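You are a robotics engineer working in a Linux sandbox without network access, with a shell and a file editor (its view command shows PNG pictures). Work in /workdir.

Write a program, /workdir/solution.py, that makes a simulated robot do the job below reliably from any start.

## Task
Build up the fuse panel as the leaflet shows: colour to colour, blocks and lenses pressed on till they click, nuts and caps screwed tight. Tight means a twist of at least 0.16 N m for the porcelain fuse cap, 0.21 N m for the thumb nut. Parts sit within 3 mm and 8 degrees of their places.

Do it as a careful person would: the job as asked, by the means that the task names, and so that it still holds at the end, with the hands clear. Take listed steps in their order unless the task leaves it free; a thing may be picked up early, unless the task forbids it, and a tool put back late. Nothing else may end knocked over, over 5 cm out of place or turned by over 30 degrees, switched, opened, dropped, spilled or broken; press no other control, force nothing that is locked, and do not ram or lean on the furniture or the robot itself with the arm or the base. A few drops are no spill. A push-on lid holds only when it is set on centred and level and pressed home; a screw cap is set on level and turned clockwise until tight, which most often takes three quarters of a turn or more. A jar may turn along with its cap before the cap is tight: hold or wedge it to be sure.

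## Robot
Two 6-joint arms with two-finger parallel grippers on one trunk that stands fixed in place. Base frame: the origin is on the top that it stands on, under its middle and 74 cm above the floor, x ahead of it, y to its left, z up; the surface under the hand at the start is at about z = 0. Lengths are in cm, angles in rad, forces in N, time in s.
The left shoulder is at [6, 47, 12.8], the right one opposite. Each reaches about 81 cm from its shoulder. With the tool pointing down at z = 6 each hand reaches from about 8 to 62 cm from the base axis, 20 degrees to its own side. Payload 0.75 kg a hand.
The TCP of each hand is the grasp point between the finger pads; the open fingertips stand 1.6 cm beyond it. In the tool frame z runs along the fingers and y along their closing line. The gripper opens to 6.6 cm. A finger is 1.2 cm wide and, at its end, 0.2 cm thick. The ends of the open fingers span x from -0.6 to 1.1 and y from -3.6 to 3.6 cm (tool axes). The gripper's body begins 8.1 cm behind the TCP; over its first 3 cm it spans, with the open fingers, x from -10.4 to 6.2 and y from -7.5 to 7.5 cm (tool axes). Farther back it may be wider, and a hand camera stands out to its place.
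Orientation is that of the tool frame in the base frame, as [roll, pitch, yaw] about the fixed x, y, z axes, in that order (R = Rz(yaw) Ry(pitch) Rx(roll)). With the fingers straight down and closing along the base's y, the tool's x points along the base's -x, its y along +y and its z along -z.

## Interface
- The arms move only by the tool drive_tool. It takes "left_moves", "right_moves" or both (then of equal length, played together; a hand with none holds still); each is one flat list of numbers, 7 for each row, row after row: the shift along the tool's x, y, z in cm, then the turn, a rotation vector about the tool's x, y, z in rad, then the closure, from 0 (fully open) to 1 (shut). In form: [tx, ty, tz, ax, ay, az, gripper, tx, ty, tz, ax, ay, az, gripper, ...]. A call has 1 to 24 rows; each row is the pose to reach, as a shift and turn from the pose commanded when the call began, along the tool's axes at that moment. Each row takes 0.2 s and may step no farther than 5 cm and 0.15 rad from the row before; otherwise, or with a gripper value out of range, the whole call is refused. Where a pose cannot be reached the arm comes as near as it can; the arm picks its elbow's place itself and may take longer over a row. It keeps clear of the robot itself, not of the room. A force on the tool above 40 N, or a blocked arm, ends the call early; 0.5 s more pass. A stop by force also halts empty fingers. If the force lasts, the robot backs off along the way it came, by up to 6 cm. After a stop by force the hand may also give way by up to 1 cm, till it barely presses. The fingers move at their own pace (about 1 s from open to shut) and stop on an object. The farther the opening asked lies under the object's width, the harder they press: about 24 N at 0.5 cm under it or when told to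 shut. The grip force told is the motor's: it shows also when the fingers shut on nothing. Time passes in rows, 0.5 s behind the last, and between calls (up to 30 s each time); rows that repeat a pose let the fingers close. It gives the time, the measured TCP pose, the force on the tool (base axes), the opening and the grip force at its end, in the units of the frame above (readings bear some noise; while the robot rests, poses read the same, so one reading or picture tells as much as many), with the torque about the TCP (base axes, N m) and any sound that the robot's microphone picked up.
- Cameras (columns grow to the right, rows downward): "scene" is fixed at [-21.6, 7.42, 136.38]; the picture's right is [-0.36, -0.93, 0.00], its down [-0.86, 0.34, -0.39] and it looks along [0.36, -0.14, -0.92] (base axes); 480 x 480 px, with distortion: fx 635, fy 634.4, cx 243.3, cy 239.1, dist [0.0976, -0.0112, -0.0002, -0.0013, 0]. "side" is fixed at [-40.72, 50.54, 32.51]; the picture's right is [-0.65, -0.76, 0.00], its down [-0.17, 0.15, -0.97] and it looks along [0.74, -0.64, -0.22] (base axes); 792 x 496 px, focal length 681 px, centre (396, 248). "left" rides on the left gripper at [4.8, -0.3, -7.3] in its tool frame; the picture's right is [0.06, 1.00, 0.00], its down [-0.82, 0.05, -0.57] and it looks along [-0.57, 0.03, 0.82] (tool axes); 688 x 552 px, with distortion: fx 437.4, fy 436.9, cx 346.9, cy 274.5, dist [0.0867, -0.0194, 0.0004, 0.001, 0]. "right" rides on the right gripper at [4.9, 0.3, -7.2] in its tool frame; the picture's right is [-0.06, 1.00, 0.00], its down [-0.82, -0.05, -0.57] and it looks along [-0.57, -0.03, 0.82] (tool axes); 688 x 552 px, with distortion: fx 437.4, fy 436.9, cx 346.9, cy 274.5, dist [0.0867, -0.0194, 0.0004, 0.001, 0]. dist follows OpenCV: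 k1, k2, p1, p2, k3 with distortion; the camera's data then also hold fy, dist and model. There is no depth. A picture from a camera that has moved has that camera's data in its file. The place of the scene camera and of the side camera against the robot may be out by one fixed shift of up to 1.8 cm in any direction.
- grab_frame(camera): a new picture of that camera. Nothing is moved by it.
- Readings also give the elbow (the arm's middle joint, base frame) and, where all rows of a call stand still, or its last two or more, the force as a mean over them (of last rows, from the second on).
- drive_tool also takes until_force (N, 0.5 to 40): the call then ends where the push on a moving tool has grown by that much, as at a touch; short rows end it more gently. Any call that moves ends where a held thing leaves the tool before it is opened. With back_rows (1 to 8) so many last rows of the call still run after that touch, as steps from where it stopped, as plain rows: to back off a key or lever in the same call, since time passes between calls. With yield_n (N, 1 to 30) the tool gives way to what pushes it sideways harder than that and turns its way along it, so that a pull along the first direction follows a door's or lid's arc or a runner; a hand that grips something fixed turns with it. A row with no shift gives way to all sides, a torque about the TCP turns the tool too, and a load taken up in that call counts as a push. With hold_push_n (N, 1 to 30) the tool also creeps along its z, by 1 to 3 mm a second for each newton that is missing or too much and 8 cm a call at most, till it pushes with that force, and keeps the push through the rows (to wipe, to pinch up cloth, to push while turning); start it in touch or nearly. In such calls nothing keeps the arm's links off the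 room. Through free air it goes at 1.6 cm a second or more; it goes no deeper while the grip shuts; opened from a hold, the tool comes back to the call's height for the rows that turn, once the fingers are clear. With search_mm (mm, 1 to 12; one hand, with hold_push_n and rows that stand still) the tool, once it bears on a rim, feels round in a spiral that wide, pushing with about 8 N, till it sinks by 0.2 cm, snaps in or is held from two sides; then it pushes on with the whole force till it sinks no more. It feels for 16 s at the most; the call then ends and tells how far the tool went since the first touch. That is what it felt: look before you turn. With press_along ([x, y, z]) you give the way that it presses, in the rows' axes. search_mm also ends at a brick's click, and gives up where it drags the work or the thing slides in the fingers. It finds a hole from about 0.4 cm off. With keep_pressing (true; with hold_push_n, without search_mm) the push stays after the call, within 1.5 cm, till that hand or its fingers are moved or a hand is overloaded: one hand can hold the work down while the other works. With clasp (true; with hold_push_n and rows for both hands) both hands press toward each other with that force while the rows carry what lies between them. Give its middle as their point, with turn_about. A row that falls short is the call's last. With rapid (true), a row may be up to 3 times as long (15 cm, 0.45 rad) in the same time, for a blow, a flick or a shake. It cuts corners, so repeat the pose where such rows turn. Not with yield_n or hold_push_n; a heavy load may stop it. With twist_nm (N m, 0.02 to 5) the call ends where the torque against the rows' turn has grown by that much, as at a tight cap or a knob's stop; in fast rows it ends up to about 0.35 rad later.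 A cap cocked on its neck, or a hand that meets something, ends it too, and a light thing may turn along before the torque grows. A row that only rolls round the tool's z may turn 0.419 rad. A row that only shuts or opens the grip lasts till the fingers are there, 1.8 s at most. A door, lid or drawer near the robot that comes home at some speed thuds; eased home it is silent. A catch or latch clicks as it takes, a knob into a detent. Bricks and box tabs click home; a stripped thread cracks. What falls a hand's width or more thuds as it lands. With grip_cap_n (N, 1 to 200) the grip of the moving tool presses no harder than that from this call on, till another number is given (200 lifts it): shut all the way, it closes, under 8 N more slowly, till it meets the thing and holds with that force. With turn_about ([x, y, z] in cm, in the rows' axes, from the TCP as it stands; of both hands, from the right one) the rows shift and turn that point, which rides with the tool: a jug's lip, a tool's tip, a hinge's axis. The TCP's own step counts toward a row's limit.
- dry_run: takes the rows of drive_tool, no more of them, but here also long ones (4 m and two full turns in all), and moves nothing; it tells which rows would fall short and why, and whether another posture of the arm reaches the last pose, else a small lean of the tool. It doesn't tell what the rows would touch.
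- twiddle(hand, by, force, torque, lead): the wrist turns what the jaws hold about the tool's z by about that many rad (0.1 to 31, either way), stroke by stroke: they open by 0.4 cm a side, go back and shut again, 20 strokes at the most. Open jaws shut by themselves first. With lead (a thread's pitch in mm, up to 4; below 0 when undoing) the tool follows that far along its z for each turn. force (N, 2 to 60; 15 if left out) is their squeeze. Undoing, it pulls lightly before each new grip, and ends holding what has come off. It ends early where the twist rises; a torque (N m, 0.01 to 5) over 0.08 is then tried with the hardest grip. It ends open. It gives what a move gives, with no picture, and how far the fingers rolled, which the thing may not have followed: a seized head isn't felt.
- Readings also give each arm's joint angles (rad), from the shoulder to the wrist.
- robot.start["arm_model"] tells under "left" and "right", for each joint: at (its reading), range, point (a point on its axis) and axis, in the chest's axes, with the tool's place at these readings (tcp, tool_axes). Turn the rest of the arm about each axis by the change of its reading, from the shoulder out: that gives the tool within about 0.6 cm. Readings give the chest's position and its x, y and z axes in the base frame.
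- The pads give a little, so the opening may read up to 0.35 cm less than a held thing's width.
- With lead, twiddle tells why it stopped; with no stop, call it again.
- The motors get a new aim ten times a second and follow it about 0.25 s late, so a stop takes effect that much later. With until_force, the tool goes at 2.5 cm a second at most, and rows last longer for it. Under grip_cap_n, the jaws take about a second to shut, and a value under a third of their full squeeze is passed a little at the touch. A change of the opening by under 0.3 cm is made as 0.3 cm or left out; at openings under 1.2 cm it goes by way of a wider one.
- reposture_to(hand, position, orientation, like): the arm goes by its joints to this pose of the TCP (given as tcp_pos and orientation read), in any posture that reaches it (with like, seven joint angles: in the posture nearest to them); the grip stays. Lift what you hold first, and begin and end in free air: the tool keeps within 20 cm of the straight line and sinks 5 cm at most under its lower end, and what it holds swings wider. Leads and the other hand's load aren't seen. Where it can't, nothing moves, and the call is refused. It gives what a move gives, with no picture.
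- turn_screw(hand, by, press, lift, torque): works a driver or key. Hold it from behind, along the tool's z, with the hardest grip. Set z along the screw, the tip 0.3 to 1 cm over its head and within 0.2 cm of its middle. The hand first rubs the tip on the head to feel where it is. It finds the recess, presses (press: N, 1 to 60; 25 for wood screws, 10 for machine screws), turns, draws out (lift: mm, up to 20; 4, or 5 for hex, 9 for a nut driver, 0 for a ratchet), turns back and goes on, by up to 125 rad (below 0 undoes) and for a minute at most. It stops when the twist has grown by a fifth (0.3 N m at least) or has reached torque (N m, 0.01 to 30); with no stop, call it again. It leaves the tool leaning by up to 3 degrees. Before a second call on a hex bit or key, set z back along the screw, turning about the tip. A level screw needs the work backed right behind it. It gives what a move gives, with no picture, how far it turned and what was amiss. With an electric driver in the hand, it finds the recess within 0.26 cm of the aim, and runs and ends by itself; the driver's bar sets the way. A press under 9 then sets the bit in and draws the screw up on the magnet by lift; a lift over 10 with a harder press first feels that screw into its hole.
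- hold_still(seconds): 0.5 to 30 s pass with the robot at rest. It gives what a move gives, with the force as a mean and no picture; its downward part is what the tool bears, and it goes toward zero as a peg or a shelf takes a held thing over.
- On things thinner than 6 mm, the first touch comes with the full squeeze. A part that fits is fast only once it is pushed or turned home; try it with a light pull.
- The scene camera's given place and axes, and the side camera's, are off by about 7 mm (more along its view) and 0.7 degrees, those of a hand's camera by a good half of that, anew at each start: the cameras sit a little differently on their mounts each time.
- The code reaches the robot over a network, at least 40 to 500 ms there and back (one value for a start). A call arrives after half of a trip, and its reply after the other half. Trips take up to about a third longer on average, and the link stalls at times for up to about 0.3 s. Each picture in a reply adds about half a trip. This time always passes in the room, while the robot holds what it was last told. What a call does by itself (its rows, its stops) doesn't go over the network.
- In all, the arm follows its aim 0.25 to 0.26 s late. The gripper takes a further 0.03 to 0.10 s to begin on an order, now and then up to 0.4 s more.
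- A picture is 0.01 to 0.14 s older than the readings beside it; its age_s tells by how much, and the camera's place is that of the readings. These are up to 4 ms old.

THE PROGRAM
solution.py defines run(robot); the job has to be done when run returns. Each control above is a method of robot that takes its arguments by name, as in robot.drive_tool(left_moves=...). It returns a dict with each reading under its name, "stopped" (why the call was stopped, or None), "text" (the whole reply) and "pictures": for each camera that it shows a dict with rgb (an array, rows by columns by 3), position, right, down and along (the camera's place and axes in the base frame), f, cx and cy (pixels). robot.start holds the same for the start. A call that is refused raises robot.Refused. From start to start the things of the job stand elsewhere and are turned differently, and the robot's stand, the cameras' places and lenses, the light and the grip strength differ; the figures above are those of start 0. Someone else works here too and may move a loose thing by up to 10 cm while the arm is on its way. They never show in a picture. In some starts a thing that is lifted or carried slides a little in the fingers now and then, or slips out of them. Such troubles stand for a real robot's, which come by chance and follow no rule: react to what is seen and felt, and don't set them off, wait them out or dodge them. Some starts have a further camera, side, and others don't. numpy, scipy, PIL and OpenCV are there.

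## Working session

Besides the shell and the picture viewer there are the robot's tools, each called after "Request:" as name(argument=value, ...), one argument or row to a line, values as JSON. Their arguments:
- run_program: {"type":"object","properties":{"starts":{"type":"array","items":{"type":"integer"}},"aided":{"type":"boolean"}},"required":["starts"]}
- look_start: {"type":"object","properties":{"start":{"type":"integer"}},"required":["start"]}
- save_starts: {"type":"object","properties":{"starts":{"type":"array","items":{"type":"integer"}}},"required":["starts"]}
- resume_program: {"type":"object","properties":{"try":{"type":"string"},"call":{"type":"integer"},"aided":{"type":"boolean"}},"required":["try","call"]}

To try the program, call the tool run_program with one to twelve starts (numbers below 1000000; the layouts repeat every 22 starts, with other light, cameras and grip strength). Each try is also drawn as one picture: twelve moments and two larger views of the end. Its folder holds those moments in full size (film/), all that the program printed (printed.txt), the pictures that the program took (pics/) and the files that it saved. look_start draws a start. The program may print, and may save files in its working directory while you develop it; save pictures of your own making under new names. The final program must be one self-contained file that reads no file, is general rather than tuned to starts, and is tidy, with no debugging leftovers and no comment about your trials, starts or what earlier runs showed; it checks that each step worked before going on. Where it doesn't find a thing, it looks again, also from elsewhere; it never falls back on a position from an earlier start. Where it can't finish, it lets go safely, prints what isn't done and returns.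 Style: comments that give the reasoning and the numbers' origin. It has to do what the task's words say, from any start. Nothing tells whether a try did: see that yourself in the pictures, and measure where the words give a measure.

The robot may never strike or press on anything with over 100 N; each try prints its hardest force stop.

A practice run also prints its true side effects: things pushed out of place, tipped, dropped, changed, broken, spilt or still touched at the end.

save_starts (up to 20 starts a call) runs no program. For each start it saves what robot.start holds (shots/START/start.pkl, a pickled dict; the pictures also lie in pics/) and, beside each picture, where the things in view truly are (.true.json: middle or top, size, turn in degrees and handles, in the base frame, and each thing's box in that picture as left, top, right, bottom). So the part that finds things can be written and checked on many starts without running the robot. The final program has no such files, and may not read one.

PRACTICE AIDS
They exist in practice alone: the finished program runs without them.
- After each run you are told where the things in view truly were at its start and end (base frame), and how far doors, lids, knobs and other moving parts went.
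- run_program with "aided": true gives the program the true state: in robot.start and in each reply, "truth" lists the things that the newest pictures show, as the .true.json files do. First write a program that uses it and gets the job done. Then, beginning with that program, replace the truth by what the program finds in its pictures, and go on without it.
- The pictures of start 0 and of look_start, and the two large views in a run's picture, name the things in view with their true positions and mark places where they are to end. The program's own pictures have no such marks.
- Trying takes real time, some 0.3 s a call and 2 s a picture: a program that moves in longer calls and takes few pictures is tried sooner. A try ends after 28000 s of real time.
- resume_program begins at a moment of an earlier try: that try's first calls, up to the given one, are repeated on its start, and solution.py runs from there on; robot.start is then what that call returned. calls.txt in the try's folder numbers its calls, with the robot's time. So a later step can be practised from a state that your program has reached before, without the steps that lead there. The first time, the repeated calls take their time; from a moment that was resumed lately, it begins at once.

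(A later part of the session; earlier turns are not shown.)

```bash
cd /workdir/src; wc -l *; cat s0_about.py s1_geometry.py s2_models.py
```

```text
    15 s0_about.py
   176 s1_geometry.py
   155 s2_models.py
   334 s3_vision.py
   232 s4_arm.py
   206 s5_parts.py
   147 s6_scene.py
   322 s7_motion.py
   334 s8_handling.py
   448 s9_building.py
    23 s9z_run.py
  2392 total
"""Builds up the fuse panel as its leaflet shows.

The order is the leaflet's: terminal blocks, gauge rings, cartridges, cover,
thumb nuts, lenses, fuse caps. Only the hands' cameras are used.

1. Both hands look over the table. Views of the panel from many postures
   calibrate each arm, whose readings are some degrees off.
2. Each part is looked at again just before it is picked. If it lies on its
   side or out of the right hand's reach, it is first set down anew.
3. Over its place, part and panel are measured in one picture, so that the
   arm's remaining error cancels.
4. A part counts as built in when it was felt to be fast (a click, its depth,
   the twist) and is then seen to sit well. If not, the step is taken up again
   from what the camera shows.
"""
from collections import namedtuple
from contextlib import suppress
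from copy import copy
from dataclasses import dataclass, replace
from functools import lru_cache
from itertools import combinations, groupby, islice, product

import cv2
import numpy as np
from scipy.optimize import least_squares
from scipy.spatial.transform import Rotation

cv2.setNumThreads(1)


class Trouble(Exception):
    """A step did not work out; the message says which."""


class Slipped(Trouble):
    """The robot reports that the held thing has left the fingers."""


# A fit to a picture that shows something unforeseen may also fail in its arithmetic.
MISHAPS = (Trouble, ArithmeticError, ValueError, cv2.error)


# ---------------------------------------------------------------- geometry
# Poses are 4 x 4 matrices; lengths are in cm, angles in rad.

X, Y, Z = np.eye(3)
norm = np.linalg.norm


def rot_x(a):
    c, s = np.cos(a), np.sin(a)
    return np.array([[1, 0, 0], [0, c, -s], [0, s, c]])


def rot_y(a):
    c, s = np.cos(a), np.sin(a)
    return np.array([[c, 0, s], [0, 1, 0], [-s, 0, c]])


def rot_z(a):
    c, s = np.cos(a), np.sin(a)
    return np.array([[c, -s, 0], [s, c, 0], [0, 0, 1]])


def rot(vector):
    return cv2.Rodrigues(np.array(vector, float))[0]


def rotvec(R):
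    return Rotation.from_matrix(R).as_rotvec()


def pose(R=np.eye(3), p=(0, 0, 0)):
    T = np.eye(4)
    T[:3, :3], T[:3, 3] = R, p
    return T


def shift(x=0., y=0., z=0.):
    return pose(p=(x, y, z))


def inv(T):
    return pose(T[:3, :3].T, -T[:3, :3].T @ T[:3, 3])


def apply(T, points):
    return np.asarray(points) @ T[:3, :3].T + T[:3, 3]


def nudged(T, step):
    """T shifted by step[:3] and turned about its own origin by step[3:], in the outer axes."""
    return pose(rot(step[3:]) @ T[:3, :3], T[:3, 3] + step[:3])


def difference(T, origin):
    """The step that nudges origin to T."""
    return np.r_[T[:3, 3] - origin[:3, 3], rotvec(T[:3, :3] @ origin[:3, :3].T)]


def angle_between(a, b):
    return np.arccos(np.clip(a @ b / norm(a) / norm(b), -1, 1))


def swing(a, b):
    """The smallest rotation that takes the direction a to the direction b."""
    axis = np.cross(a, b)
    return rot(axis / max(norm(axis), 1e-9) * angle_between(a, b))


def yaw_of(T):
    return np.arctan2(T[1, 0], T[0, 0])


def level(T):
    """The nearest pose that lies flat on the table."""
    return pose(rot_z(yaw_of(T)), T[:3, 3] * [1, 1, 0])


def wrap(a):
    return (a + np.pi) % (2 * np.pi) - np.pi


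DOWN = np.diag([-1., 1., -1.])      # fingers straight down, closing along y


# -------------------------------------------------------------- kinematics
# Link lengths and joint ranges are those of robot.start["arm_model"]. Of its
# seven joints the third never moves; the other six are a waist, a shoulder,
# an elbow and a spherical wrist.

UPPER_ARM = np.array([5.955, 0., 30.])
FOREARM = 30.
HAND = 19.975
# Inside the true ranges by a margin for the readings' errors. The elbow is
# kept bent and the wrist on one side of its singularity, so that every pose
# has one posture and straight joint paths join all postures.
JOINT_LOW = np.array([-2.95, -1.75, .45, -1.95, .3, -2.98])
JOINT_HIGH = np.array([2.95, 1.2, 3., 1.95, 2.17, 2.98])


def links(shoulder, q):
    """Elbow, wrist, the six joint axes and the tool's pose at the joint angles q."""
    waist = rot_z(q[0])
    upper = waist @ rot_y(q[1])
    fore = upper @ rot_y(q[2])
    rolled = fore @ rot_z(q[3])
    tool = rolled @ rot_y(q[4]) @ rot_z(q[5])
    elbow = shoulder + upper @ UPPER_ARM
    wrist = elbow + FOREARM * fore[:, 2]
    axes = np.array([Z, waist[:, 1], waist[:, 1], fore[:, 2], rolled[:, 1], tool[:, 2]])
    return elbow, wrist, axes, pose(tool, wrist + HAND * tool[:, 2])


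def forward(shoulder, q):
    return links(shoulder, q)[3]


def inverse(shoulder, T):
    """The joint angles for the tool pose T, or None beyond the arm's length."""
    x, y, z = T[:3, 3] - HAND * T[:3, 2] - shoulder
    upper, crook = norm(UPPER_ARM), np.arctan2(UPPER_ARM[0], UPPER_ARM[2])
    cosine = (x * x + y * y + z * z - upper ** 2 - FOREARM ** 2) / (2 * upper * FOREARM)
    if abs(cosine) > 1:
        return None
    bend = np.arccos(cosine)
    q0, q2 = np.arctan2(y, x), bend + crook
    q1 = np.arctan2(np.hypot(x, y), z) - crook - np.arctan2(FOREARM * np.sin(bend),
                                                            upper + FOREARM * cosine)
    W = (rot_z(q0) @ rot_y(q1 + q2)).T @ T[:3, :3]
    return np.array([q0, q1, q2, np.arctan2(W[1, 2], W[0, 2]),
                     np.arccos(np.clip(W[2, 2], -1, 1)), np.arctan2(W[2, 1], -W[2, 0])])


def jacobian(shoulder, q, point):
    """Shift of a point that rides on the tool, and the tool's turn, per rad of each joint."""
    elbow, wrist, axes, _ = links(shoulder, q)
    pivots = np.array([shoulder, shoulder, elbow, wrist, wrist, wrist])
    return np.r_[np.cross(axes, point - pivots).T, axes.T]


def weight_torque(shoulder, q):
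    """Torque (N m) of the arm's own weight about each joint, for links of about 0.75 kg."""
    elbow, wrist, axes, tool = links(shoulder, q)
    pivots = np.array([shoulder, shoulder, elbow, wrist, wrist, wrist])
    torque = np.zeros(6)
    for centre, joints in (((shoulder + elbow) / 2, 2), ((elbow + wrist) / 2, 3),
                           (wrist + 9 * tool[:3, 2], 6)):
        lever = (centre - pivots[:joints]) / 100
        torque[:joints] += 7.3 * (lever[:, 0] * axes[:joints, 1] - lever[:, 1] * axes[:joints, 0])
    return torque


# ------------------------------------------------------------------ models
# A model is a list of convex shapes. Dimensions were measured by fitting
# these shapes to hand-camera pictures from many sides.

# layer: higher ones cover lower ones. foot: edges below this z lie in their
# own shadow and are not used. facing: a flat mark that shows to this side only.
# glossy: a flat face that may mirror a lamp.
Shape = namedtuple('Shape', 'points colour layer foot facing glossy',
                   defaults=(0, -99., None, False))


def lathe(profile, x=0., y=0., sides=32):
    """Points of a body of revolution with the given (radius, z) profile."""
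    a = np.arange(sides) * 2 * np.pi / sides
    return np.concatenate([np.c_[x + r * np.cos(a), y + r * np.sin(a), np.full(sides, z)]
                           for r, z in profile])


def box(x, y, size_x, size_y, bottom, top, rounding=0.):
    signs = np.array(list(product((-1, 1), repeat=3)))
    half = np.array([size_x, size_y, top - bottom]) / 2 - rounding
    corners = signs * half + [x, y, (bottom + top) / 2]
    if not rounding:
        return corners
    octant = [[np.cos(a) * np.cos(e), np.sin(a) * np.cos(e), np.sin(e)]
              for a in np.radians([0, 30, 60, 90]) for e in np.radians([0, 30, 60])] + [Z]
    return (corners[:, None] + rounding * signs[:, None] * np.array(octant)).reshape(-1, 3)


# The panel's frame: x along the board, y toward the sockets, z = 0 on the table.
BOARD = (26., 13.6, 1.4)
SOCKETS = {'green': (-6.5, 3.), 'red': (0., 3.), 'blue': (6.5, 3.)}
CLIPS = {'blue': (-10.8, 2.6), 'green': (10.8, 2.6)}
LAMPS = [(-6.5, -4.2), (0., -4.2), (6.5, -4.2)]
STUDS = [(-10.8, -4.2), (10.8, -4.2)]
POSTS = [(-10.8, 6.25), (10.8, 6.25)]
NECK_TOP, SPACER_TOP, BULB_TOP, STUD_TOP = 4.01, 3.95, 5.49, 5.96
PLATE, RIB_Y, RIB_TOP = .3, -1., 1.7        # the cover's thickness, and the rib that it is held by


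def bare_panel():
    top = BOARD[2]
    shapes = [Shape(box(0, 0, 25.91, 13.55, 0, top, .08), 'board', 0, 1.)]
    for x, y in SOCKETS.values():
        shapes += [Shape(box(x, y, 5.15, 5.15, top, 3.01, .2), 'white', 2, 2.5),
                   Shape(lathe([(1.65, 3.01), (1.65, 3.91), (1.55, NECK_TOP)], x, y), 'brass', 3),
                   Shape(lathe([(1.35, NECK_TOP)], x, y), 'any', 3)]
    for x, y in LAMPS:
        shapes += [Shape(lathe([(.71, top), (.71, 4.37)], x, y), 'black', 4),
                   Shape(lathe([(.54, 4.37), (.54, 5.16), (.38, BULB_TOP)], x, y), 'bulb', 4)]
    for colour, (x, y) in CLIPS.items():
        shapes.append(Shape(box(x, y, 1.43, 4.6, top, top), colour, 1))
        for end in (-1, 1):
            shapes += [Shape(box(x, y + end * 2.1, 2.2, 1.1, top, 2.), 'any', 2),
                       Shape(box(x, y + end * 2.51, 2.2, .28, 2., 2.), 'steel', 2.5)]
    for places, radius in ((STUDS, .8), (POSTS, .4)):
        for x, y in places:
            shapes += [Shape(lathe([(radius, top), (radius, SPACER_TOP)], x, y), 'any', 4),
                       Shape(lathe([(radius, SPACER_TOP)], x, y), 'steel', 4)]
    for x, y in STUDS:
        shapes.append(Shape(lathe([(.39, SPACER_TOP), (.39, 5.76), (.24, STUD_TOP)], x, y),
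                            'steel', 4))
    return shapes


def disc(radius, z, colour, x=0., y=0., layer=0, side=1, glossy=False):
    return Shape(lathe([(radius, z)], x, y), colour, layer, facing=side * Z, glossy=glossy)


@lru_cache(maxsize=None)
def part_model(kind, colour):
    """A part's shapes, upright as it is built in, with z = 0 at its underside."""
    if kind == 'ring':
        return [Shape(lathe([(1.24, 0), (1.24, 1.78)]), 'dark ' + colour, foot=.5),
                disc(1.24, 1.78, colour, glossy=True), disc(.57, 1.58, 'black', layer=1),
                disc(.57, 0, 'black', layer=1, side=-1)]
    if kind == 'nut':
        return [Shape(lathe([(.85, 0), (.85, .5)]), 'brass', foot=.3),
                Shape(lathe([(1.46, .5), (1.46, 1.5)]), 'dark brass', foot=.3),
                disc(1.46, 1.5, 'brass', glossy=True), disc(.42, 1.5, 'dark brass'),
                disc(1.46, .5, 'brass', side=-1, glossy=True), disc(.45, 0, 'black', side=-1)]
    if kind == 'lens':
        return [Shape(lathe([(1.04, 0), (1.04, 1.66), (.84, 1.97), (.3, 2.1)]), 'orange'),
                disc(.72, 0, 'any', side=-1)]
    if kind == 'block':
        return [Shape(box(0, 0, 1.485, 4.6, 0, 2.06, .1), colour)] + [
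            disc(.26, 2.1, 'brass', y=y, layer=1) for y in (-1.45, -.48, .48, 1.45)]
    if kind == 'cartridge':
        body = [(.5, 0, 1.25, 'any'), (1.04, 1.25, 2.2, 'dark white'), (1.04, 2.2, 3.75, colour),
                (1.04, 3.75, 4.5, 'white'), (.9, 4.5, 4.8, 'steel')]
        return [Shape(lathe([(r, low), (r, high)]), coat, glossy=coat == 'steel')
                for r, low, high, coat in body] + [disc(.535, 4.8, colour)]
    if kind == 'cap':
        return [Shape(lathe([(1.97, 0), (1.97, 1.42)]), 'brass'), disc(1.75, 0, 'any', side=-1),
                Shape(lathe([(2.07, 1.42), (2.07, 5.3), (1.77, 5.8)]), 'white'),
                disc(1.77, 5.8, 'white'), disc(.66, 5.8, 'dark grey')]
    # The cover, in the frame of the panel that it fits.
    shapes = [Shape(box(0, 0, 26, 13.6, PLATE, PLATE), 'grey'),
              Shape(box(0, RIB_Y, 17.5, .8, PLATE, RIB_TOP), 'any', 2)]
    for name, (x, y) in SOCKETS.items():
        shapes += [Shape(lathe([(2.79, PLATE)], x, y + .03, 64), name, 1),
                   Shape(lathe([(2.4, PLATE)], x, y + .03, 64), 'any', 1)]
    return shapes + [disc(radius, PLATE, 'table', x, y, 1)
                     for places, radius in ((LAMPS, .83), (STUDS, .47)) for x, y in places]


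def placed(model, T, layer, floor):
    """What shows above a floor of a model that is moved into another model's frame."""
    shapes = [s._replace(points=apply(T, s.points), layer=layer + s.layer / 100, foot=floor + .1,
                         facing=None if s.facing is None else T[:3, :3] @ s.facing) for s in model]
    return [s._replace(points=np.maximum(s.points, [-99, -99, floor]))
            for s in shapes if s.points[:, 2].max() > floor + .05]


def muted(model):
    """Shapes that hide what lies behind them, but whose own edges are not used."""
    return [shape._replace(colour='any') for shape in model]


def panel_model(built):
    """The panel with the parts built in. Their edges are not used, as they sit with some play."""
    model = bare_panel()
    layer, floor = 4, NECK_TOP
    for cover in (part for part in built if part.kind == 'cover'):
        # Little of the panel itself shows now, so it is located by its cover.
        layer, floor = 9, cover.pose[2, 3] + PLATE
        plate = [shape._replace(points=apply(cover.pose, shape.points), layer=(5, 6, 9)[shape.layer],
                                colour='any' if shape.colour == 'table' else shape.colour)
                 for shape in cover.model]
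        standing = placed([shape for shape in model if shape.layer == 4], np.eye(4), layer, floor)
        model = muted(model + standing) + plate
    for part in built:
        if part.kind == 'block':
            model += muted(placed(part.model, part.pose, 2.7, 2.))
        elif part.kind != 'cover':
            model += muted(placed(part.model, part.pose, layer, floor))
    return model


def finger_shapes(width):
    """The edges of both fingers that the hand's camera sees, in the tool's frame."""
    blade = np.array([[.873, 0, 1.6], [.873, .132, 1.6], [-.13, 0, 1.586],
                      [-2.148, .565, -4], [1.585, 1.782, -2]])
    return [Shape((blade + [0, width / 2, 0]) * [1, side, 1], 'black', foot=-1.95)
            for side in (-1, 1)]


def finger_screens(width):
    """Hulls that cover all of the fingers and their carriages in the hand's picture."""
    blade = [[.873, 0, 1.6], [.873, .132, 1.6], [-.13, 0, 1.586], [-3.05, .82, -6.5], [1.98, 2.7, -4]]
    carriage = [[2.52, .6, -4.2], [2.52, 9, -4.2], [-3.05, 9, -6.5], [-3.05, .82, -6.5]]
    return [(np.array(hull) + [0, width / 2, 0]) * [1, side, 1]
            for hull in (blade, carriage) for side in (-1, 1)]
```

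```bash
cd /workdir/src; cat s3_vision.py s4_arm.py
```

```text
# ------------------------------------------------------------------ vision
# Things are located by drawing their model into the picture and moving it
# until its outlines lie on colour edges.

# Typical colours, once a picture is balanced so that the table reads as listed.
COLOURS = dict(table=(150, 150, 112), board=(86, 61, 46), white=(200, 185, 154),
               brass=(160, 115, 45), red=(170, 48, 38), green=(68, 130, 62), blue=(58, 82, 135),
               orange=(215, 100, 12), black=(30, 24, 19), bulb=(182, 167, 131),
               steel=(140, 126, 100), grey=(155, 145, 128), glare=(245, 240, 195), any=(0, 0, 0))
# Upright walls get about half the light of the faces on top.
COLOURS.update({'dark ' + name: tuple(.55 * np.array(COLOURS[name]))
                for name in ('red', 'green', 'blue', 'brass', 'grey')})
COLOURS.update({'dark white': (160, 147, 120), 'polished': (110, 76, 28)})
COLOUR_INDEX = {name: i for i, name in enumerate(COLOURS)}
ANY, GLARE = COLOUR_INDEX['any'], COLOUR_INDEX['glare']


def hues(rgb):
    """Greenness and warmth: colour ratios that do not change with the brightness."""
    r, g, b = np.moveaxis(np.log(rgb + np.float32(4)), -1, 0)
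    return g - (r + b) / 2, (r - b) / 2


def white_balance(views):
    """Gains that give the table, the one pale green surface in these views, its listed colour."""
    rgb = np.concatenate([view.rgb[::6, ::6][~view.hidden[::6, ::6]] for view in views])
    green, warm = hues(rgb)
    table = (green > .07) & (green < .2) & (abs(warm - .11) < .17) & (rgb[:, 1] > 50)
    return (COLOURS['table'] / np.median(rgb[table], axis=0)).astype(np.float32)


def classify(rgb):
    """Name each pixel of a balanced picture by the index of a colour."""
    green, warm = hues(rgb)         # both are 0.14 for the table
    red = warm - green              # log of R / G
    bright = rgb[..., 1]
    rules = (('black', rgb.max(-1) < 38),
             ('blue', warm < -.08),
             ('green', (red < -.14) & (green > .22)),
             ('orange', (red > .55) & (green > .03) & (warm > .75)),
             ('red', (red > .55) & (green < -.13)),
             ('brass', (warm > .36) & (green > .17)),
             ('glare', (bright > 225) & (warm > .17)),
             ('table', (abs(green - .15) < .055) & (abs(warm - .14) < .13)),
             ('white', (abs(green - .04) < .06) & (abs(warm - .11) < .17) & (bright > 70)))
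    return np.select([rule for _, rule in rules], [COLOUR_INDEX[name] for name, _ in rules],
                     ANY).astype(np.uint8)


def tint(rgb):
    """Two hue coordinates and a brightness, scaled so that 1 is a clear difference."""
    total = rgb.sum(-1, keepdims=True) + 30
    return np.concatenate([(rgb[..., :1] - rgb[..., 1:2]) / total * 10,
                           (rgb[..., 2:] - rgb[..., 1:2]) / total * 10, np.log(total) * 1.2], -1)


TINTS = tint(np.array(list(COLOURS.values()), np.float32))
# Polished brass mirrors the room: its hue tells much, its brightness little.
TINT_WEIGHTS = np.array([(1, 1, .15 if name == 'polished' else 1) for name in COLOURS], np.float32)


@lru_cache(maxsize=2)
def straightening(size, f, fy, cx, cy, distortion):
    lens = np.array([[f, 0, cx], [0, fy, cy], [0, 0, 1]])
    ideal = np.array([[f, 0, cx], [0, f, cy], [0, 0, 1]])
    return cv2.initUndistortRectifyMap(lens, np.array(distortion), None, ideal, size, cv2.CV_32FC1)


def camera_pose(picture):
    return pose(np.array([picture[k] for k in ('right', 'down', 'along')]).T, picture['position'])


class View:
    """A hand camera's picture, freed of distortion, with the arm's readings at the time."""

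    def __init__(self, arm, picture):
        self.arm, self.read, self.joints, self.width = arm, arm.read, arm.joints, arm.width
        self.f, self.centre = picture['f'], np.array([picture['cx'], picture['cy']])
        self.size = picture['rgb'].shape[1::-1]
        maps = straightening(self.size, self.f, picture.get('fy', self.f), *self.centre,
                             tuple(picture.get('dist', np.zeros(5))))
        rgb = cv2.remap(picture['rgb'], *maps, cv2.INTER_CUBIC, borderMode=cv2.BORDER_REPLICATE)
        self.rgb = cv2.GaussianBlur(rgb, (0, 0), .7)
        self.rim = (np.minimum(*maps) < 1) | (maps[0] > self.size[0] - 2) | (maps[1] > self.size[1] - 2)
        self.refresh()

    def refresh(self):
        """Work out the camera's place and what the fingers hide from the arm's calibration."""
        self.tool = self.arm.corrected(self.read, self.joints)
        self.camera = self.tool @ self.arm.mount
        self.gain, self.known_classes = self.arm.gain, None
        hidden = self.rim.astype(np.uint8)
        for hull in finger_screens(self.width):
            uv = self.pixels(apply(inv(self.arm.mount), hull))
            cv2.fillConvexPoly(hidden, cv2.convexHull(np.round(uv).astype(np.int32)), 1)
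        margin = 7 if self.arm.calibrated else 41
        self.hidden = cv2.dilate(hidden, np.ones((margin, margin), np.uint8)) > 0

    @property
    def classes(self):
        if self.known_classes is None:
            self.known_classes = classify(self.rgb * self.gain)
        return self.known_classes

    def shows(self, *colours):
        return np.isin(self.classes, [COLOUR_INDEX[name] for name in colours]) & ~self.hidden

    def window(self, point, radius):
        """The part of the view round a point in the room, which is quicker to work on."""
        seen = apply(inv(self.camera), point)
        half = radius * self.f * norm(seen) / max(seen[2], 1) ** 2 + 12
        uv = self.pixels(seen)
        u0, v0 = np.clip(uv - half, 0, np.array(self.size) - 12).astype(int)
        u1, v1 = np.clip(uv + half, [u0 + 12, v0 + 12], self.size).astype(int)
        part = copy(self)
        part.centre, part.size = self.centre - [u0, v0], (u1 - u0, v1 - v0)
        part.rgb, part.rim, part.hidden, part.known_classes = (
            None if picture is None else picture[v0:v1, u0:u1]
            for picture in (self.rgb, self.rim, self.hidden, self.known_classes))
        return part

    def pixels(self, in_camera):
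        return in_camera[..., :2] / np.maximum(in_camera[..., 2:], .5) * self.f + self.centre

    def project(self, points):
        return self.pixels(apply(inv(self.camera), points))

    def inside(self, uv, margin=0):
        return ((uv >= margin) & (uv <= np.array(self.size) - 1 - margin)).all(-1)

    def sees(self, points):
        uv = self.project(np.atleast_2d(points))
        ok = self.inside(uv)
        u, v = np.round(uv[ok]).astype(int).T
        ok[ok] = ~self.hidden[v, u]
        return ok

    def ground(self, uv, z):
        """Where the rays through the pixels uv meet the height z."""
        uv = np.asarray(uv, float)
        rays = np.concatenate([(uv - self.centre) / self.f, np.ones_like(uv[..., :1])], -1)
        rays = rays @ self.camera[:3, :3].T
        eye = self.camera[:3, 3]
        return eye + rays * (z - eye[2]) / np.minimum(rays[..., 2:], -1e-3)

    def sample(self, uv):
        uv = uv.astype(np.float32)
        return self.gain * cv2.remap(self.rgb, uv[..., 0], uv[..., 1], cv2.INTER_LINEAR,
                                     borderMode=cv2.BORDER_REPLICATE)


def paint(view, model, to_camera):
    """Draw the shapes back to front: the picture of their indices, and their silhouettes."""
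    eye = inv(to_camera)[:3, 3]

    def nearness(i):
        points = model[i].points
        low, high = points.min(0), points.max(0)
        return (model[i].layer, -round(norm((low + high)[:2] / 2 - eye[:2]), 2),
                -max(low[2] - eye[2], eye[2] - high[2], 0), i)

    labels = np.full(view.size[::-1], -1, np.int16)
    silhouettes = []
    for i in sorted(range(len(model)), key=nearness):
        shape = model[i]
        if shape.facing is not None and (eye - shape.points[0]) @ shape.facing <= 0:
            continue
        points = apply(to_camera, shape.points)
        uv = view.pixels(points)
        if points[:, 2].min() < 1 or (uv.max(0) < 0).any() or (uv.min(0) > view.size).any():
            continue
        hull = cv2.convexHull(uv.astype(np.float32), returnPoints=False)[:, 0]
        cv2.fillConvexPoly(labels, np.round(uv[hull] * 16).astype(np.int32), i, shift=4)
        hull = np.r_[hull, hull[0]]
        silhouettes.append((i, shape.points[hull], uv[hull], points[hull, 2]))
    return labels, silhouettes


# Sample points on a model's visible outlines, with the colours expected on both sides.
Outline = namedtuple('Outline', 'points uv normals inner outer glossy')


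def outline(view, model, to_camera, behind='table', spacing=6., hidden=None):
    labels, silhouettes = paint(view, model, to_camera)
    if not silhouettes:
        return None
    rank = np.full(len(model) + 1, -1)
    points, normals, shape = [], [], []
    for order, (i, corners, uv, depth) in enumerate(silhouettes):
        rank[i] = order
        edges = np.diff(uv, axis=0)
        lengths = np.hypot(*edges.T) + 1e-9
        ends = np.r_[0, np.cumsum(lengths)]
        along = np.arange(spacing / 2, ends[-1], spacing)
        k = np.searchsorted(ends, along) - 1
        part = (along - ends[k]) / lengths[k]
        part = (part * depth[k] / (part * depth[k] + (1 - part) * depth[k + 1]))[:, None]
        points.append(corners[k] * (1 - part) + corners[k + 1] * part)
        normals.append(edges[k, ::-1] * [1, -1] / lengths[k, None])
        shape.append(np.full(len(k), i))
    points, normals, shape = map(np.concatenate, (points, normals, shape))
    uv = view.pixels(apply(to_camera, points))
    ok = view.inside(uv, 4) & (points[:, 2] > np.array([s.foot for s in model])[shape])
    points, normals, shape, uv = points[ok], normals[ok], shape[ok], uv[ok]

    def beside(picture, distance):
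        u, v = np.round(uv + distance * normals).astype(int).T
        return picture[v, u]

    colour = np.array([COLOUR_INDEX[s.colour] for s in model] + [COLOUR_INDEX[behind]])
    beyond = beside(labels, 2.5)
    inner, outer = colour[shape], colour[beyond]
    ok = (beside(labels, -2) == shape) & (rank[beyond] < rank[shape])
    ok &= (inner != outer) & (inner != ANY) & ~beside(view.hidden if hidden is None else hidden, 0)
    if ok.sum() < 10:
        return None
    glossy = np.array([s.glossy for s in model] + [False])[[shape, beyond],]
    return Outline(points[ok], uv[ok], normals[ok], inner[ok], outer[ok], glossy[:, ok])


def edge_scores(view, line, reach):
    """For each sample, how well each place along its normal looks like the expected edge."""
    steps = np.arange(-reach - 3, reach + 4)
    places = line.uv[:, None] + steps[:, None] * line.normals[:, None]
    aside = 1.2 * line.normals[:, None, ::-1] * [1, -1]
    profile = (view.sample(places + aside) + view.sample(places - aside)) / 2
    tints = tint(profile)
    inner, outer = (tints[:, :-6] + tints[:, 1:-5]) / 2, (tints[:, 6:] + tints[:, 5:-1]) / 2
    slope = norm(profile[:, 2:] - profile[:, :-2], axis=2)
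    before, here, after = slope[:, 1:-3], slope[:, 2:-2], slope[:, 3:-1]
    summit = np.clip((before - after) / (2 * np.minimum(before - 2 * here + after, -1e-3)), -.5, .5)
    unknown = (line.outer == ANY)[:, None]

    def likeness(inner_colour, outer_colour):
        want_inner, want_outer = TINTS[inner_colour][:, None], TINTS[outer_colour][:, None]
        weight = (TINT_WEIGHTS[inner_colour] * TINT_WEIGHTS[outer_colour])[:, None]
        miss_inner = (weight * (inner - want_inner) ** 2).sum(2)
        miss_outer = np.where(unknown, .5, (weight * (outer - want_outer) ** 2).sum(2))
        change = np.where(unknown[..., None], outer - inner, weight * (want_outer - want_inner))
        contrast = ((outer - inner) * change).sum(2) / ((change ** 2).sum(2) + 1e-2)
        return np.clip(2 * contrast, 0, 1) / (1 + miss_inner / 1.5) / (1 + miss_outer / 1.5)

    score = likeness(line.inner, line.outer)
    if line.glossy.any():
        glaring = np.where(line.glossy, GLARE, [line.inner, line.outer])
        score = np.maximum(score, .6 * likeness(*glaring))
    return score * here / (here + 8) * ((here >= before) & (here > after)), steps[3:-3] + summit


def sensitivity(view, camera, T, line):
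    """Each sample's place along its normal (px), and its change per step of the pose T."""
    levers = line.points @ T[:3, :3].T
    seen = apply(inv(camera), levers + T[:3, 3])
    depth = seen[:, 2:]
    pull = np.c_[line.normals, -(line.normals * seen[:, :2]).sum(1, keepdims=True) / depth]
    pull = (pull * view.f / depth) @ camera[:3, :3].T
    return (view.pixels(seen) * line.normals).sum(1), np.c_[pull, np.cross(levers, pull)]


# quality: the share of the outline that lies on a fitting edge, 0.75 to 0.9 at best.
# information: the inverse covariance of the pose that the edges alone give.
Fit = namedtuple('Fit', 'pose quality count information')


def fit(view, model, guess, spread, reaches=(24, 10, 4), camera=None, start=None, **drawing):
    """Fit a model's pose to the picture, drawn toward the guess as its spread says."""
    camera = view.camera if camera is None else camera
    prior = np.diag(1 / np.square(spread))
    T = guess if start is None else start
    for reach in reaches:
        line = outline(view, model, inv(camera) @ T, **drawing)
        if line is None:
            return Fit(T, 0., 0, np.zeros((6, 6)))
        score, offset = edge_scores(view, line, reach)
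        best = np.argsort(-score, 1)[:, :3]
        score = np.take_along_axis(score, best, 1)
        edges = (line.uv * line.normals).sum(1)[:, None] + np.take_along_axis(offset, best, 1)
        # Each sample weighs its three best edges; the tolerance narrows as the model settles.
        for tolerance in np.geomspace(reach / 2, max(reach / 10, .7), 7):
            places, J = sensitivity(view, camera, T, line)
            miss = edges - places[:, None]
            weights = score * np.exp(-miss ** 2 / (2 * tolerance ** 2))
            weights /= weights.sum(1, keepdims=True) + .08
            information = J.T @ (J * weights.sum(1, keepdims=True)) / (2 * tolerance) ** 2
            gradient = J.T @ (weights * miss).sum(1) / (2 * tolerance) ** 2
            T = nudged(T, np.linalg.solve(information + prior,
                                          gradient + prior @ difference(guess, T)))
    return Fit(T, weights.sum(1).mean(), len(weights), information)


def scan(view, model, guess, span, camera=None, **drawing):
    """The best pose on a grid of +-span (three of its six are not 0), as a start for fit."""
    camera = view.camera if camera is None else camera
    line = outline(view, model, inv(camera) @ guess, spacing=10, **drawing)
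    if line is None:
        return guess
    J = sensitivity(view, camera, guess, line)[1].astype(np.float32)
    counts = np.minimum(span * np.sqrt((J ** 2).mean(0)) / 2, 14).astype(int)
    ticks = [np.linspace(-s, s, 2 * n + 1) if n else [0] for s, n in zip(span, counts)]
    steps = np.stack(np.meshgrid(*ticks), -1).reshape(-1, 6).astype(np.float32)
    reach = 80
    score = edge_scores(view, line, reach)[0].astype(np.float32)
    score = cv2.blur(cv2.dilate(score, np.ones((1, 5), np.uint8)), (5, 1))
    score[:, [0, -1]] = 0
    total = sum(row[np.clip(steps @ pull + reach + .5, 0, 2 * reach).astype(int)]
                for row, pull in zip(score, J))
    return nudged(guess, steps[total.argmax()])


PLAIN = ('white', 'brass', 'red', 'green', 'blue', 'orange')


def agreement(view, model, T):
    """How well the model's coloured areas match the picture (0 to 1), and the share in sight."""
    labels = paint(view, model, inv(view.camera) @ T)[0]
    names = [s.colour.removeprefix('dark ') for s in model]
    wanted = np.array([COLOUR_INDEX[n] if n in PLAIN else ANY for n in names] + [ANY])
    # Walls, and flat faces that stand on edge, take on the table's colour, so they count for less.
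    on_edge = [s.facing is not None and abs(T[2, :3] @ s.facing) < .5 for s in model]
    weight = np.array([(.1 if edge else .3 if s.colour != n else 1.) * (n in PLAIN)
                       for s, n, edge in zip(model, names, on_edge)] + [0.], np.float32)[labels]
    body, seen = labels >= 0, ~view.hidden
    if not (body & seen).any():
        return 0., 0.
    classes = view.classes
    hits = np.where(classes == wanted[labels], 1., .6 * (classes == GLARE))
    distance = cv2.distanceTransform((~body).astype(np.uint8), cv2.DIST_L2, 3)
    near = (distance > 1.5) & (distance < .7 * view.f / norm(T[:3, 3] - view.camera[:3, 3]))
    spill = np.isin(classes[near & seen], wanted[wanted != ANY]).sum()
    points = np.concatenate([s.points for s in model])[::5]
    return ((hits * weight)[seen].sum() / (weight[seen].sum() + spill + 1),
            view.sees(apply(T, points)).mean())


# -------------------------------------------------------------------- arms

# Friction holds each joint until the command leads it by about this much (rad).
DEAD_BAND = np.array([.005, .007, .0075, .002, .002, .0055])
FULL_WIDTH = 6.6
SHOULDERS = {'left': np.array([6., 47., 12.8]), 'right': np.array([6., -47., 12.8])}


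def read_pose(reply, hand):
    roll, pitch, yaw = reply[hand + '_orientation']
    return pose(rot_z(yaw) @ rot_y(pitch) @ rot_x(roll), reply[hand + '_tcp_pos'])


class Arm:
    """One arm, addressed by true poses: it allows for the readings' errors and for friction."""

    def __init__(self, robot, hand):
        self.robot, self.hand = robot, hand
        self.shoulder = SHOULDERS[hand]
        self.signs = np.array([-1, 1, 1, -1, 1, -1]) if hand == 'left' else np.ones(6)
        self.take(robot.start)
        self.given_mount = inv(self.read) @ camera_pose(robot.start['pictures'][hand])
        self.mount = self.given_mount
        self.offset, self.flex = np.zeros(6), np.zeros(6)
        self.gain = np.ones(3, np.float32)
        self.fingers, self.sightings, self.calibrated = None, [], False
        self.play = np.zeros(6)         # how far the command leads each joint
        self.opening = FULL_WIDTH       # the opening last asked for
        self.heard = ''                 # the sounds since this was last emptied

    def take(self, reply):
        self.reply = reply
        self.read = read_pose(reply, self.hand)
        self.joints = np.delete(reply[self.hand + '_joint angles'], 2) * self.signs
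        self.width = reply[self.hand + '_width']

    def error(self, q):
        """By how much the true joint angles exceed the readings."""
        return self.offset + self.flex * weight_torque(self.shoulder, q)

    def corrected(self, read, joints):
        return (read @ inv(forward(self.shoulder, joints))
                @ forward(self.shoulder, joints + self.error(joints)))

    @property
    def tool(self):
        return self.corrected(self.read, self.joints)

    @property
    def posture(self):
        q = inverse(self.shoulder, self.tool)
        return self.joints + self.error(self.joints) if q is None else q

    def leeway(self, q):
        """How far each joint is from the nearer end of its range."""
        return np.minimum(q - self.offset - JOINT_LOW, JOINT_HIGH - q + self.offset)

    def solve(self, T):
        """The true joint angles for a tool pose, or None if it is out of range."""
        q = inverse(self.shoulder, T)
        return q if q is not None and self.leeway(q).min() > 0 else None

    def look(self):
        picture = self.robot.grab_frame(camera=self.hand)['pictures'][self.hand]
        return View(self, picture)

    def drive(self, steps, **options):
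        """One call through poses in the tool's frame; False if a stop that was asked for ends it."""
        rows = [[*step[:3, 3], *rotvec(step[:3, :3]), 1 - self.opening / FULL_WIDTH]
                for step in steps]
        try:
            self.take(self.robot.drive_tool(**{self.hand + '_moves': np.ravel(rows).tolist()},
                                            **options))
        except self.robot.Refused as refusal:
            raise Trouble(f'a move of the {self.hand} arm was refused: {refusal}') from None
        self.heard += self.reply.get('heard') or ''
        stopped = self.reply['stopped']
        if stopped or 'hold_push_n' in options:
            self.play = np.zeros(6)
        if stopped and 'left the tool' in stopped:
            raise Slipped(f'a part slipped out of the {self.hand} hand')
        if stopped and not options.keys() & {'until_force', 'twist_nm', 'search_mm'}:
            raise Trouble(f'the {self.hand} arm was stopped: {stopped}')
        return not stopped

    def strides(self, path):
        """Each step of a joint path in rows: a row may go 5 cm and turn 0.15 rad."""
        poses = [forward(self.shoulder, q) for q in path]
        steps = np.array([difference(b, a) for a, b in zip(poses, poses[1:])])
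        return np.maximum(norm(steps[:, :3], axis=1) / 4.8, norm(steps[:, 3:], axis=1) / .144)

    def follow(self, path, speed=.85, **options):
        """Go through true joint angles at a share of the top speed, easing in and out."""
        here, play = self.posture, self.play
        path = np.array([here, *path])
        distance = np.r_[0, np.cumsum(self.strides(path) + 1e-6)]
        count = int(distance[-1] / speed + min(1.5, 4 * distance[-1])) + 1
        ramp = np.minimum(np.minimum(np.arange(count) + 1, np.arange(count, 0, -1) * .8), 2)
        marks = np.cumsum(ramp) / ramp.sum() * distance[-1]
        stations = np.array([np.interp(marks, distance, joint) for joint in path.T]).T
        commands = [here - self.error(here) + play]
        turning_point = here
        for q in stations:
            # The command leads each joint by its dead band, the way it has to go.
            moving = abs(q - turning_point) > .0006
            play = np.where(moving, DEAD_BAND * np.sign(q - turning_point), play)
            turning_point = np.where(moving, q, turning_point)
            command = q - self.error(q) + play
            pieces = int(self.strides([commands[-1], command])[0]) + 1
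            commands += list(np.linspace(commands[-1], command, pieces + 1)[1:])
        # A joint that is left at the edge of its dead band creeps on, so the lead is taken back.
        commands += [commands[-1], commands[-1] - .8 * play]
        poses = [forward(self.shoulder, q) for q in commands]
        while len(poses) > 1:
            # About 20 rows a call keep its whole turn under half a revolution.
            count = 20 if len(poses) > 23 else len(poses) - 1
            if not self.drive([inv(poses[0]) @ T for T in poses[1:count + 1]], **options):
                return False
            poses = poses[count:]
        # After a short move, what a joint fell short by still lies in its play.
        small = abs(path - here).max(0) < .03
        self.play = np.clip(.2 * play + small * (path[-1] - self.posture), -DEAD_BAND, DEAD_BAND)
        return True

    def line(self, start, end):
        """Joint angles along the straight line between two poses, or None if out of range."""
        step = difference(end, start)
        count = int(max(norm(step[:3]), 15 * norm(step[3:]))) + 1
        path = [self.solve(nudged(start, step * (i + 1) / count)) for i in range(count)]
        return None if any(q is None for q in path) else path

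    def slide(self, T, speed=.5, **options):
        path = self.line(self.tool, T)
        if path is None:
            raise Trouble(f'the {self.hand} arm cannot reach that far')
        return self.follow(path, speed, **options)

    def settle(self, T, point=np.zeros(3), tolerance=.03, tries=5):
        """Bring a point that rides on the tool to where the tool pose T puts it.

        The big joints stick and slip by a millimetre or so; the last of the
        sideways error is taken out with the wrist, which tilts the tool by 0.3
        degrees for each millimetre.
        """
        for _ in range(tries):
            tool = self.tool
            miss = np.r_[apply(T, point) - apply(tool, point), difference(T, tool)[3:]]
            if norm(miss[:3]) > .25 or norm(miss[3:]) > .03:
                self.slide(T)
            elif norm(miss[:2]) > tolerance or abs(miss[5]) > tolerance / 5:
                q = self.posture
                J = jacobian(self.shoulder, q, apply(tool, point))[[0, 1, 5], 3:]
                self.follow([q + np.r_[0, 0, 0, np.linalg.solve(J, miss[[0, 1, 5]])]])
            else:
                break

    def set_opening(self, opening, **options):
        self.opening = float(np.clip(opening, 0, FULL_WIDTH))
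        self.drive([np.eye(4)], **options)

    def press(self, force, seconds=1., aside=np.zeros(3), **options):
        """Push straight down with a force, and shift the command sideways meanwhile."""
        R = self.tool[:3, :3]
        return self.drive([shift(*aside @ R)] * round(seconds * 5), hold_push_n=force,
                          press_along=(-R[2]).tolist(), **options)

    @property
    def twist(self):
        """The torque (N m) that the wrist exerts, clockwise from above."""
        return -self.read[:3, 2] @ self.reply[self.hand + '_torque']

    def find_fingers(self, views):
        """Where the open fingers truly are, in the tool's frame that the given mount implies."""
        view = copy(views[0])
        view.rgb = np.mean([v.rgb for v in views], axis=0).astype(np.uint8)     # blurs all else
        model = finger_shapes(view.width)
        drawing = dict(camera=self.given_mount, behind='any', hidden=view.rim)
        fits = []
        for corner in product((-.6, 0, .6), repeat=3):      # edges within a finger can mislead a fit
            start = scan(view, model, shift(*corner), np.array([.6, .6, .6, 0, 0, 0]), **drawing)
            fits.append(fit(view, model, np.eye(4), [.5] * 3 + [.006] * 3, (16, 10, 6, 4, 3),
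                            start=start, spacing=4, **drawing))
        return max(fits, key=lambda found: found.quality)

    def note_panel(self, view, found):
        """Keep a sighting of the panel for the calibration."""
        # The arm's own scatter, 0.3 mm and 0.1 degrees at the hand, as it shows at the panel.
        lever = np.eye(6)
        lever[:3, 3:] = np.cross(np.eye(3), found.pose[:3, 3] - view.tool[:3, 3]).T
        scatter = lever @ np.diag(np.square([.03] * 3 + [.002] * 3)) @ lever.T
        self.sightings.append((view.read, view.joints, view.camera, found.pose,
                               whitening(found.information, scatter)))

    def misses(self, x, panel):
        """Adopt the calibration x; how far the fingers and the panel then are from their pictures.

        x holds the joints' offsets, their flex per N m and the mount's error,
        in units of their usual spread.
        """
        self.offset = x[:6] * [.02, .02, .02, .05, .05, .05]
        self.flex = [0, 0, .0008, -.0055, -.006, 0] + x[6:12] * [0, .0005, .001, .002, .002, 0]
        self.mount = nudged(self.given_mount, x[12:] * [.4, .4, .4, .01, .01, .01])
        weight = whitening(self.fingers.information, np.diag(np.square([.015] * 3 + [.002] * 3)))
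        rows = [weight @ difference(self.given_mount @ inv(self.mount), self.fingers.pose)]
        for read, joints, assumed, seen, weight in self.sightings:
            camera = self.corrected(read, joints) @ self.mount
            rows.append(weight @ difference(assumed @ inv(camera) @ panel, seen))
        return np.concatenate(rows)


def whitening(information, scatter):
    covariance = np.linalg.inv(information + 1e-3 * np.eye(6)) + scatter
    return np.linalg.cholesky(np.linalg.inv(covariance)).T


def calibrate(arms, guess):
    """Calibrate the arms so that all their sightings show one panel, flat on the table."""
    def panel(x):
        return nudged(guess, x[:6] * [3, 3, .02, .001, .001, .2])

    def misses(x):
        own = x[6:].reshape(-1, 18)
        return np.concatenate([x] + [arm.misses(y, panel(x)) for arm, y in zip(arms, own)])

    x = least_squares(misses, np.zeros(6 + 18 * len(arms)), loss='soft_l1', f_scale=2,
                      max_nfev=15).x
    misses(x)
    for arm in arms:
        arm.calibrated = True
    return panel(x)
```

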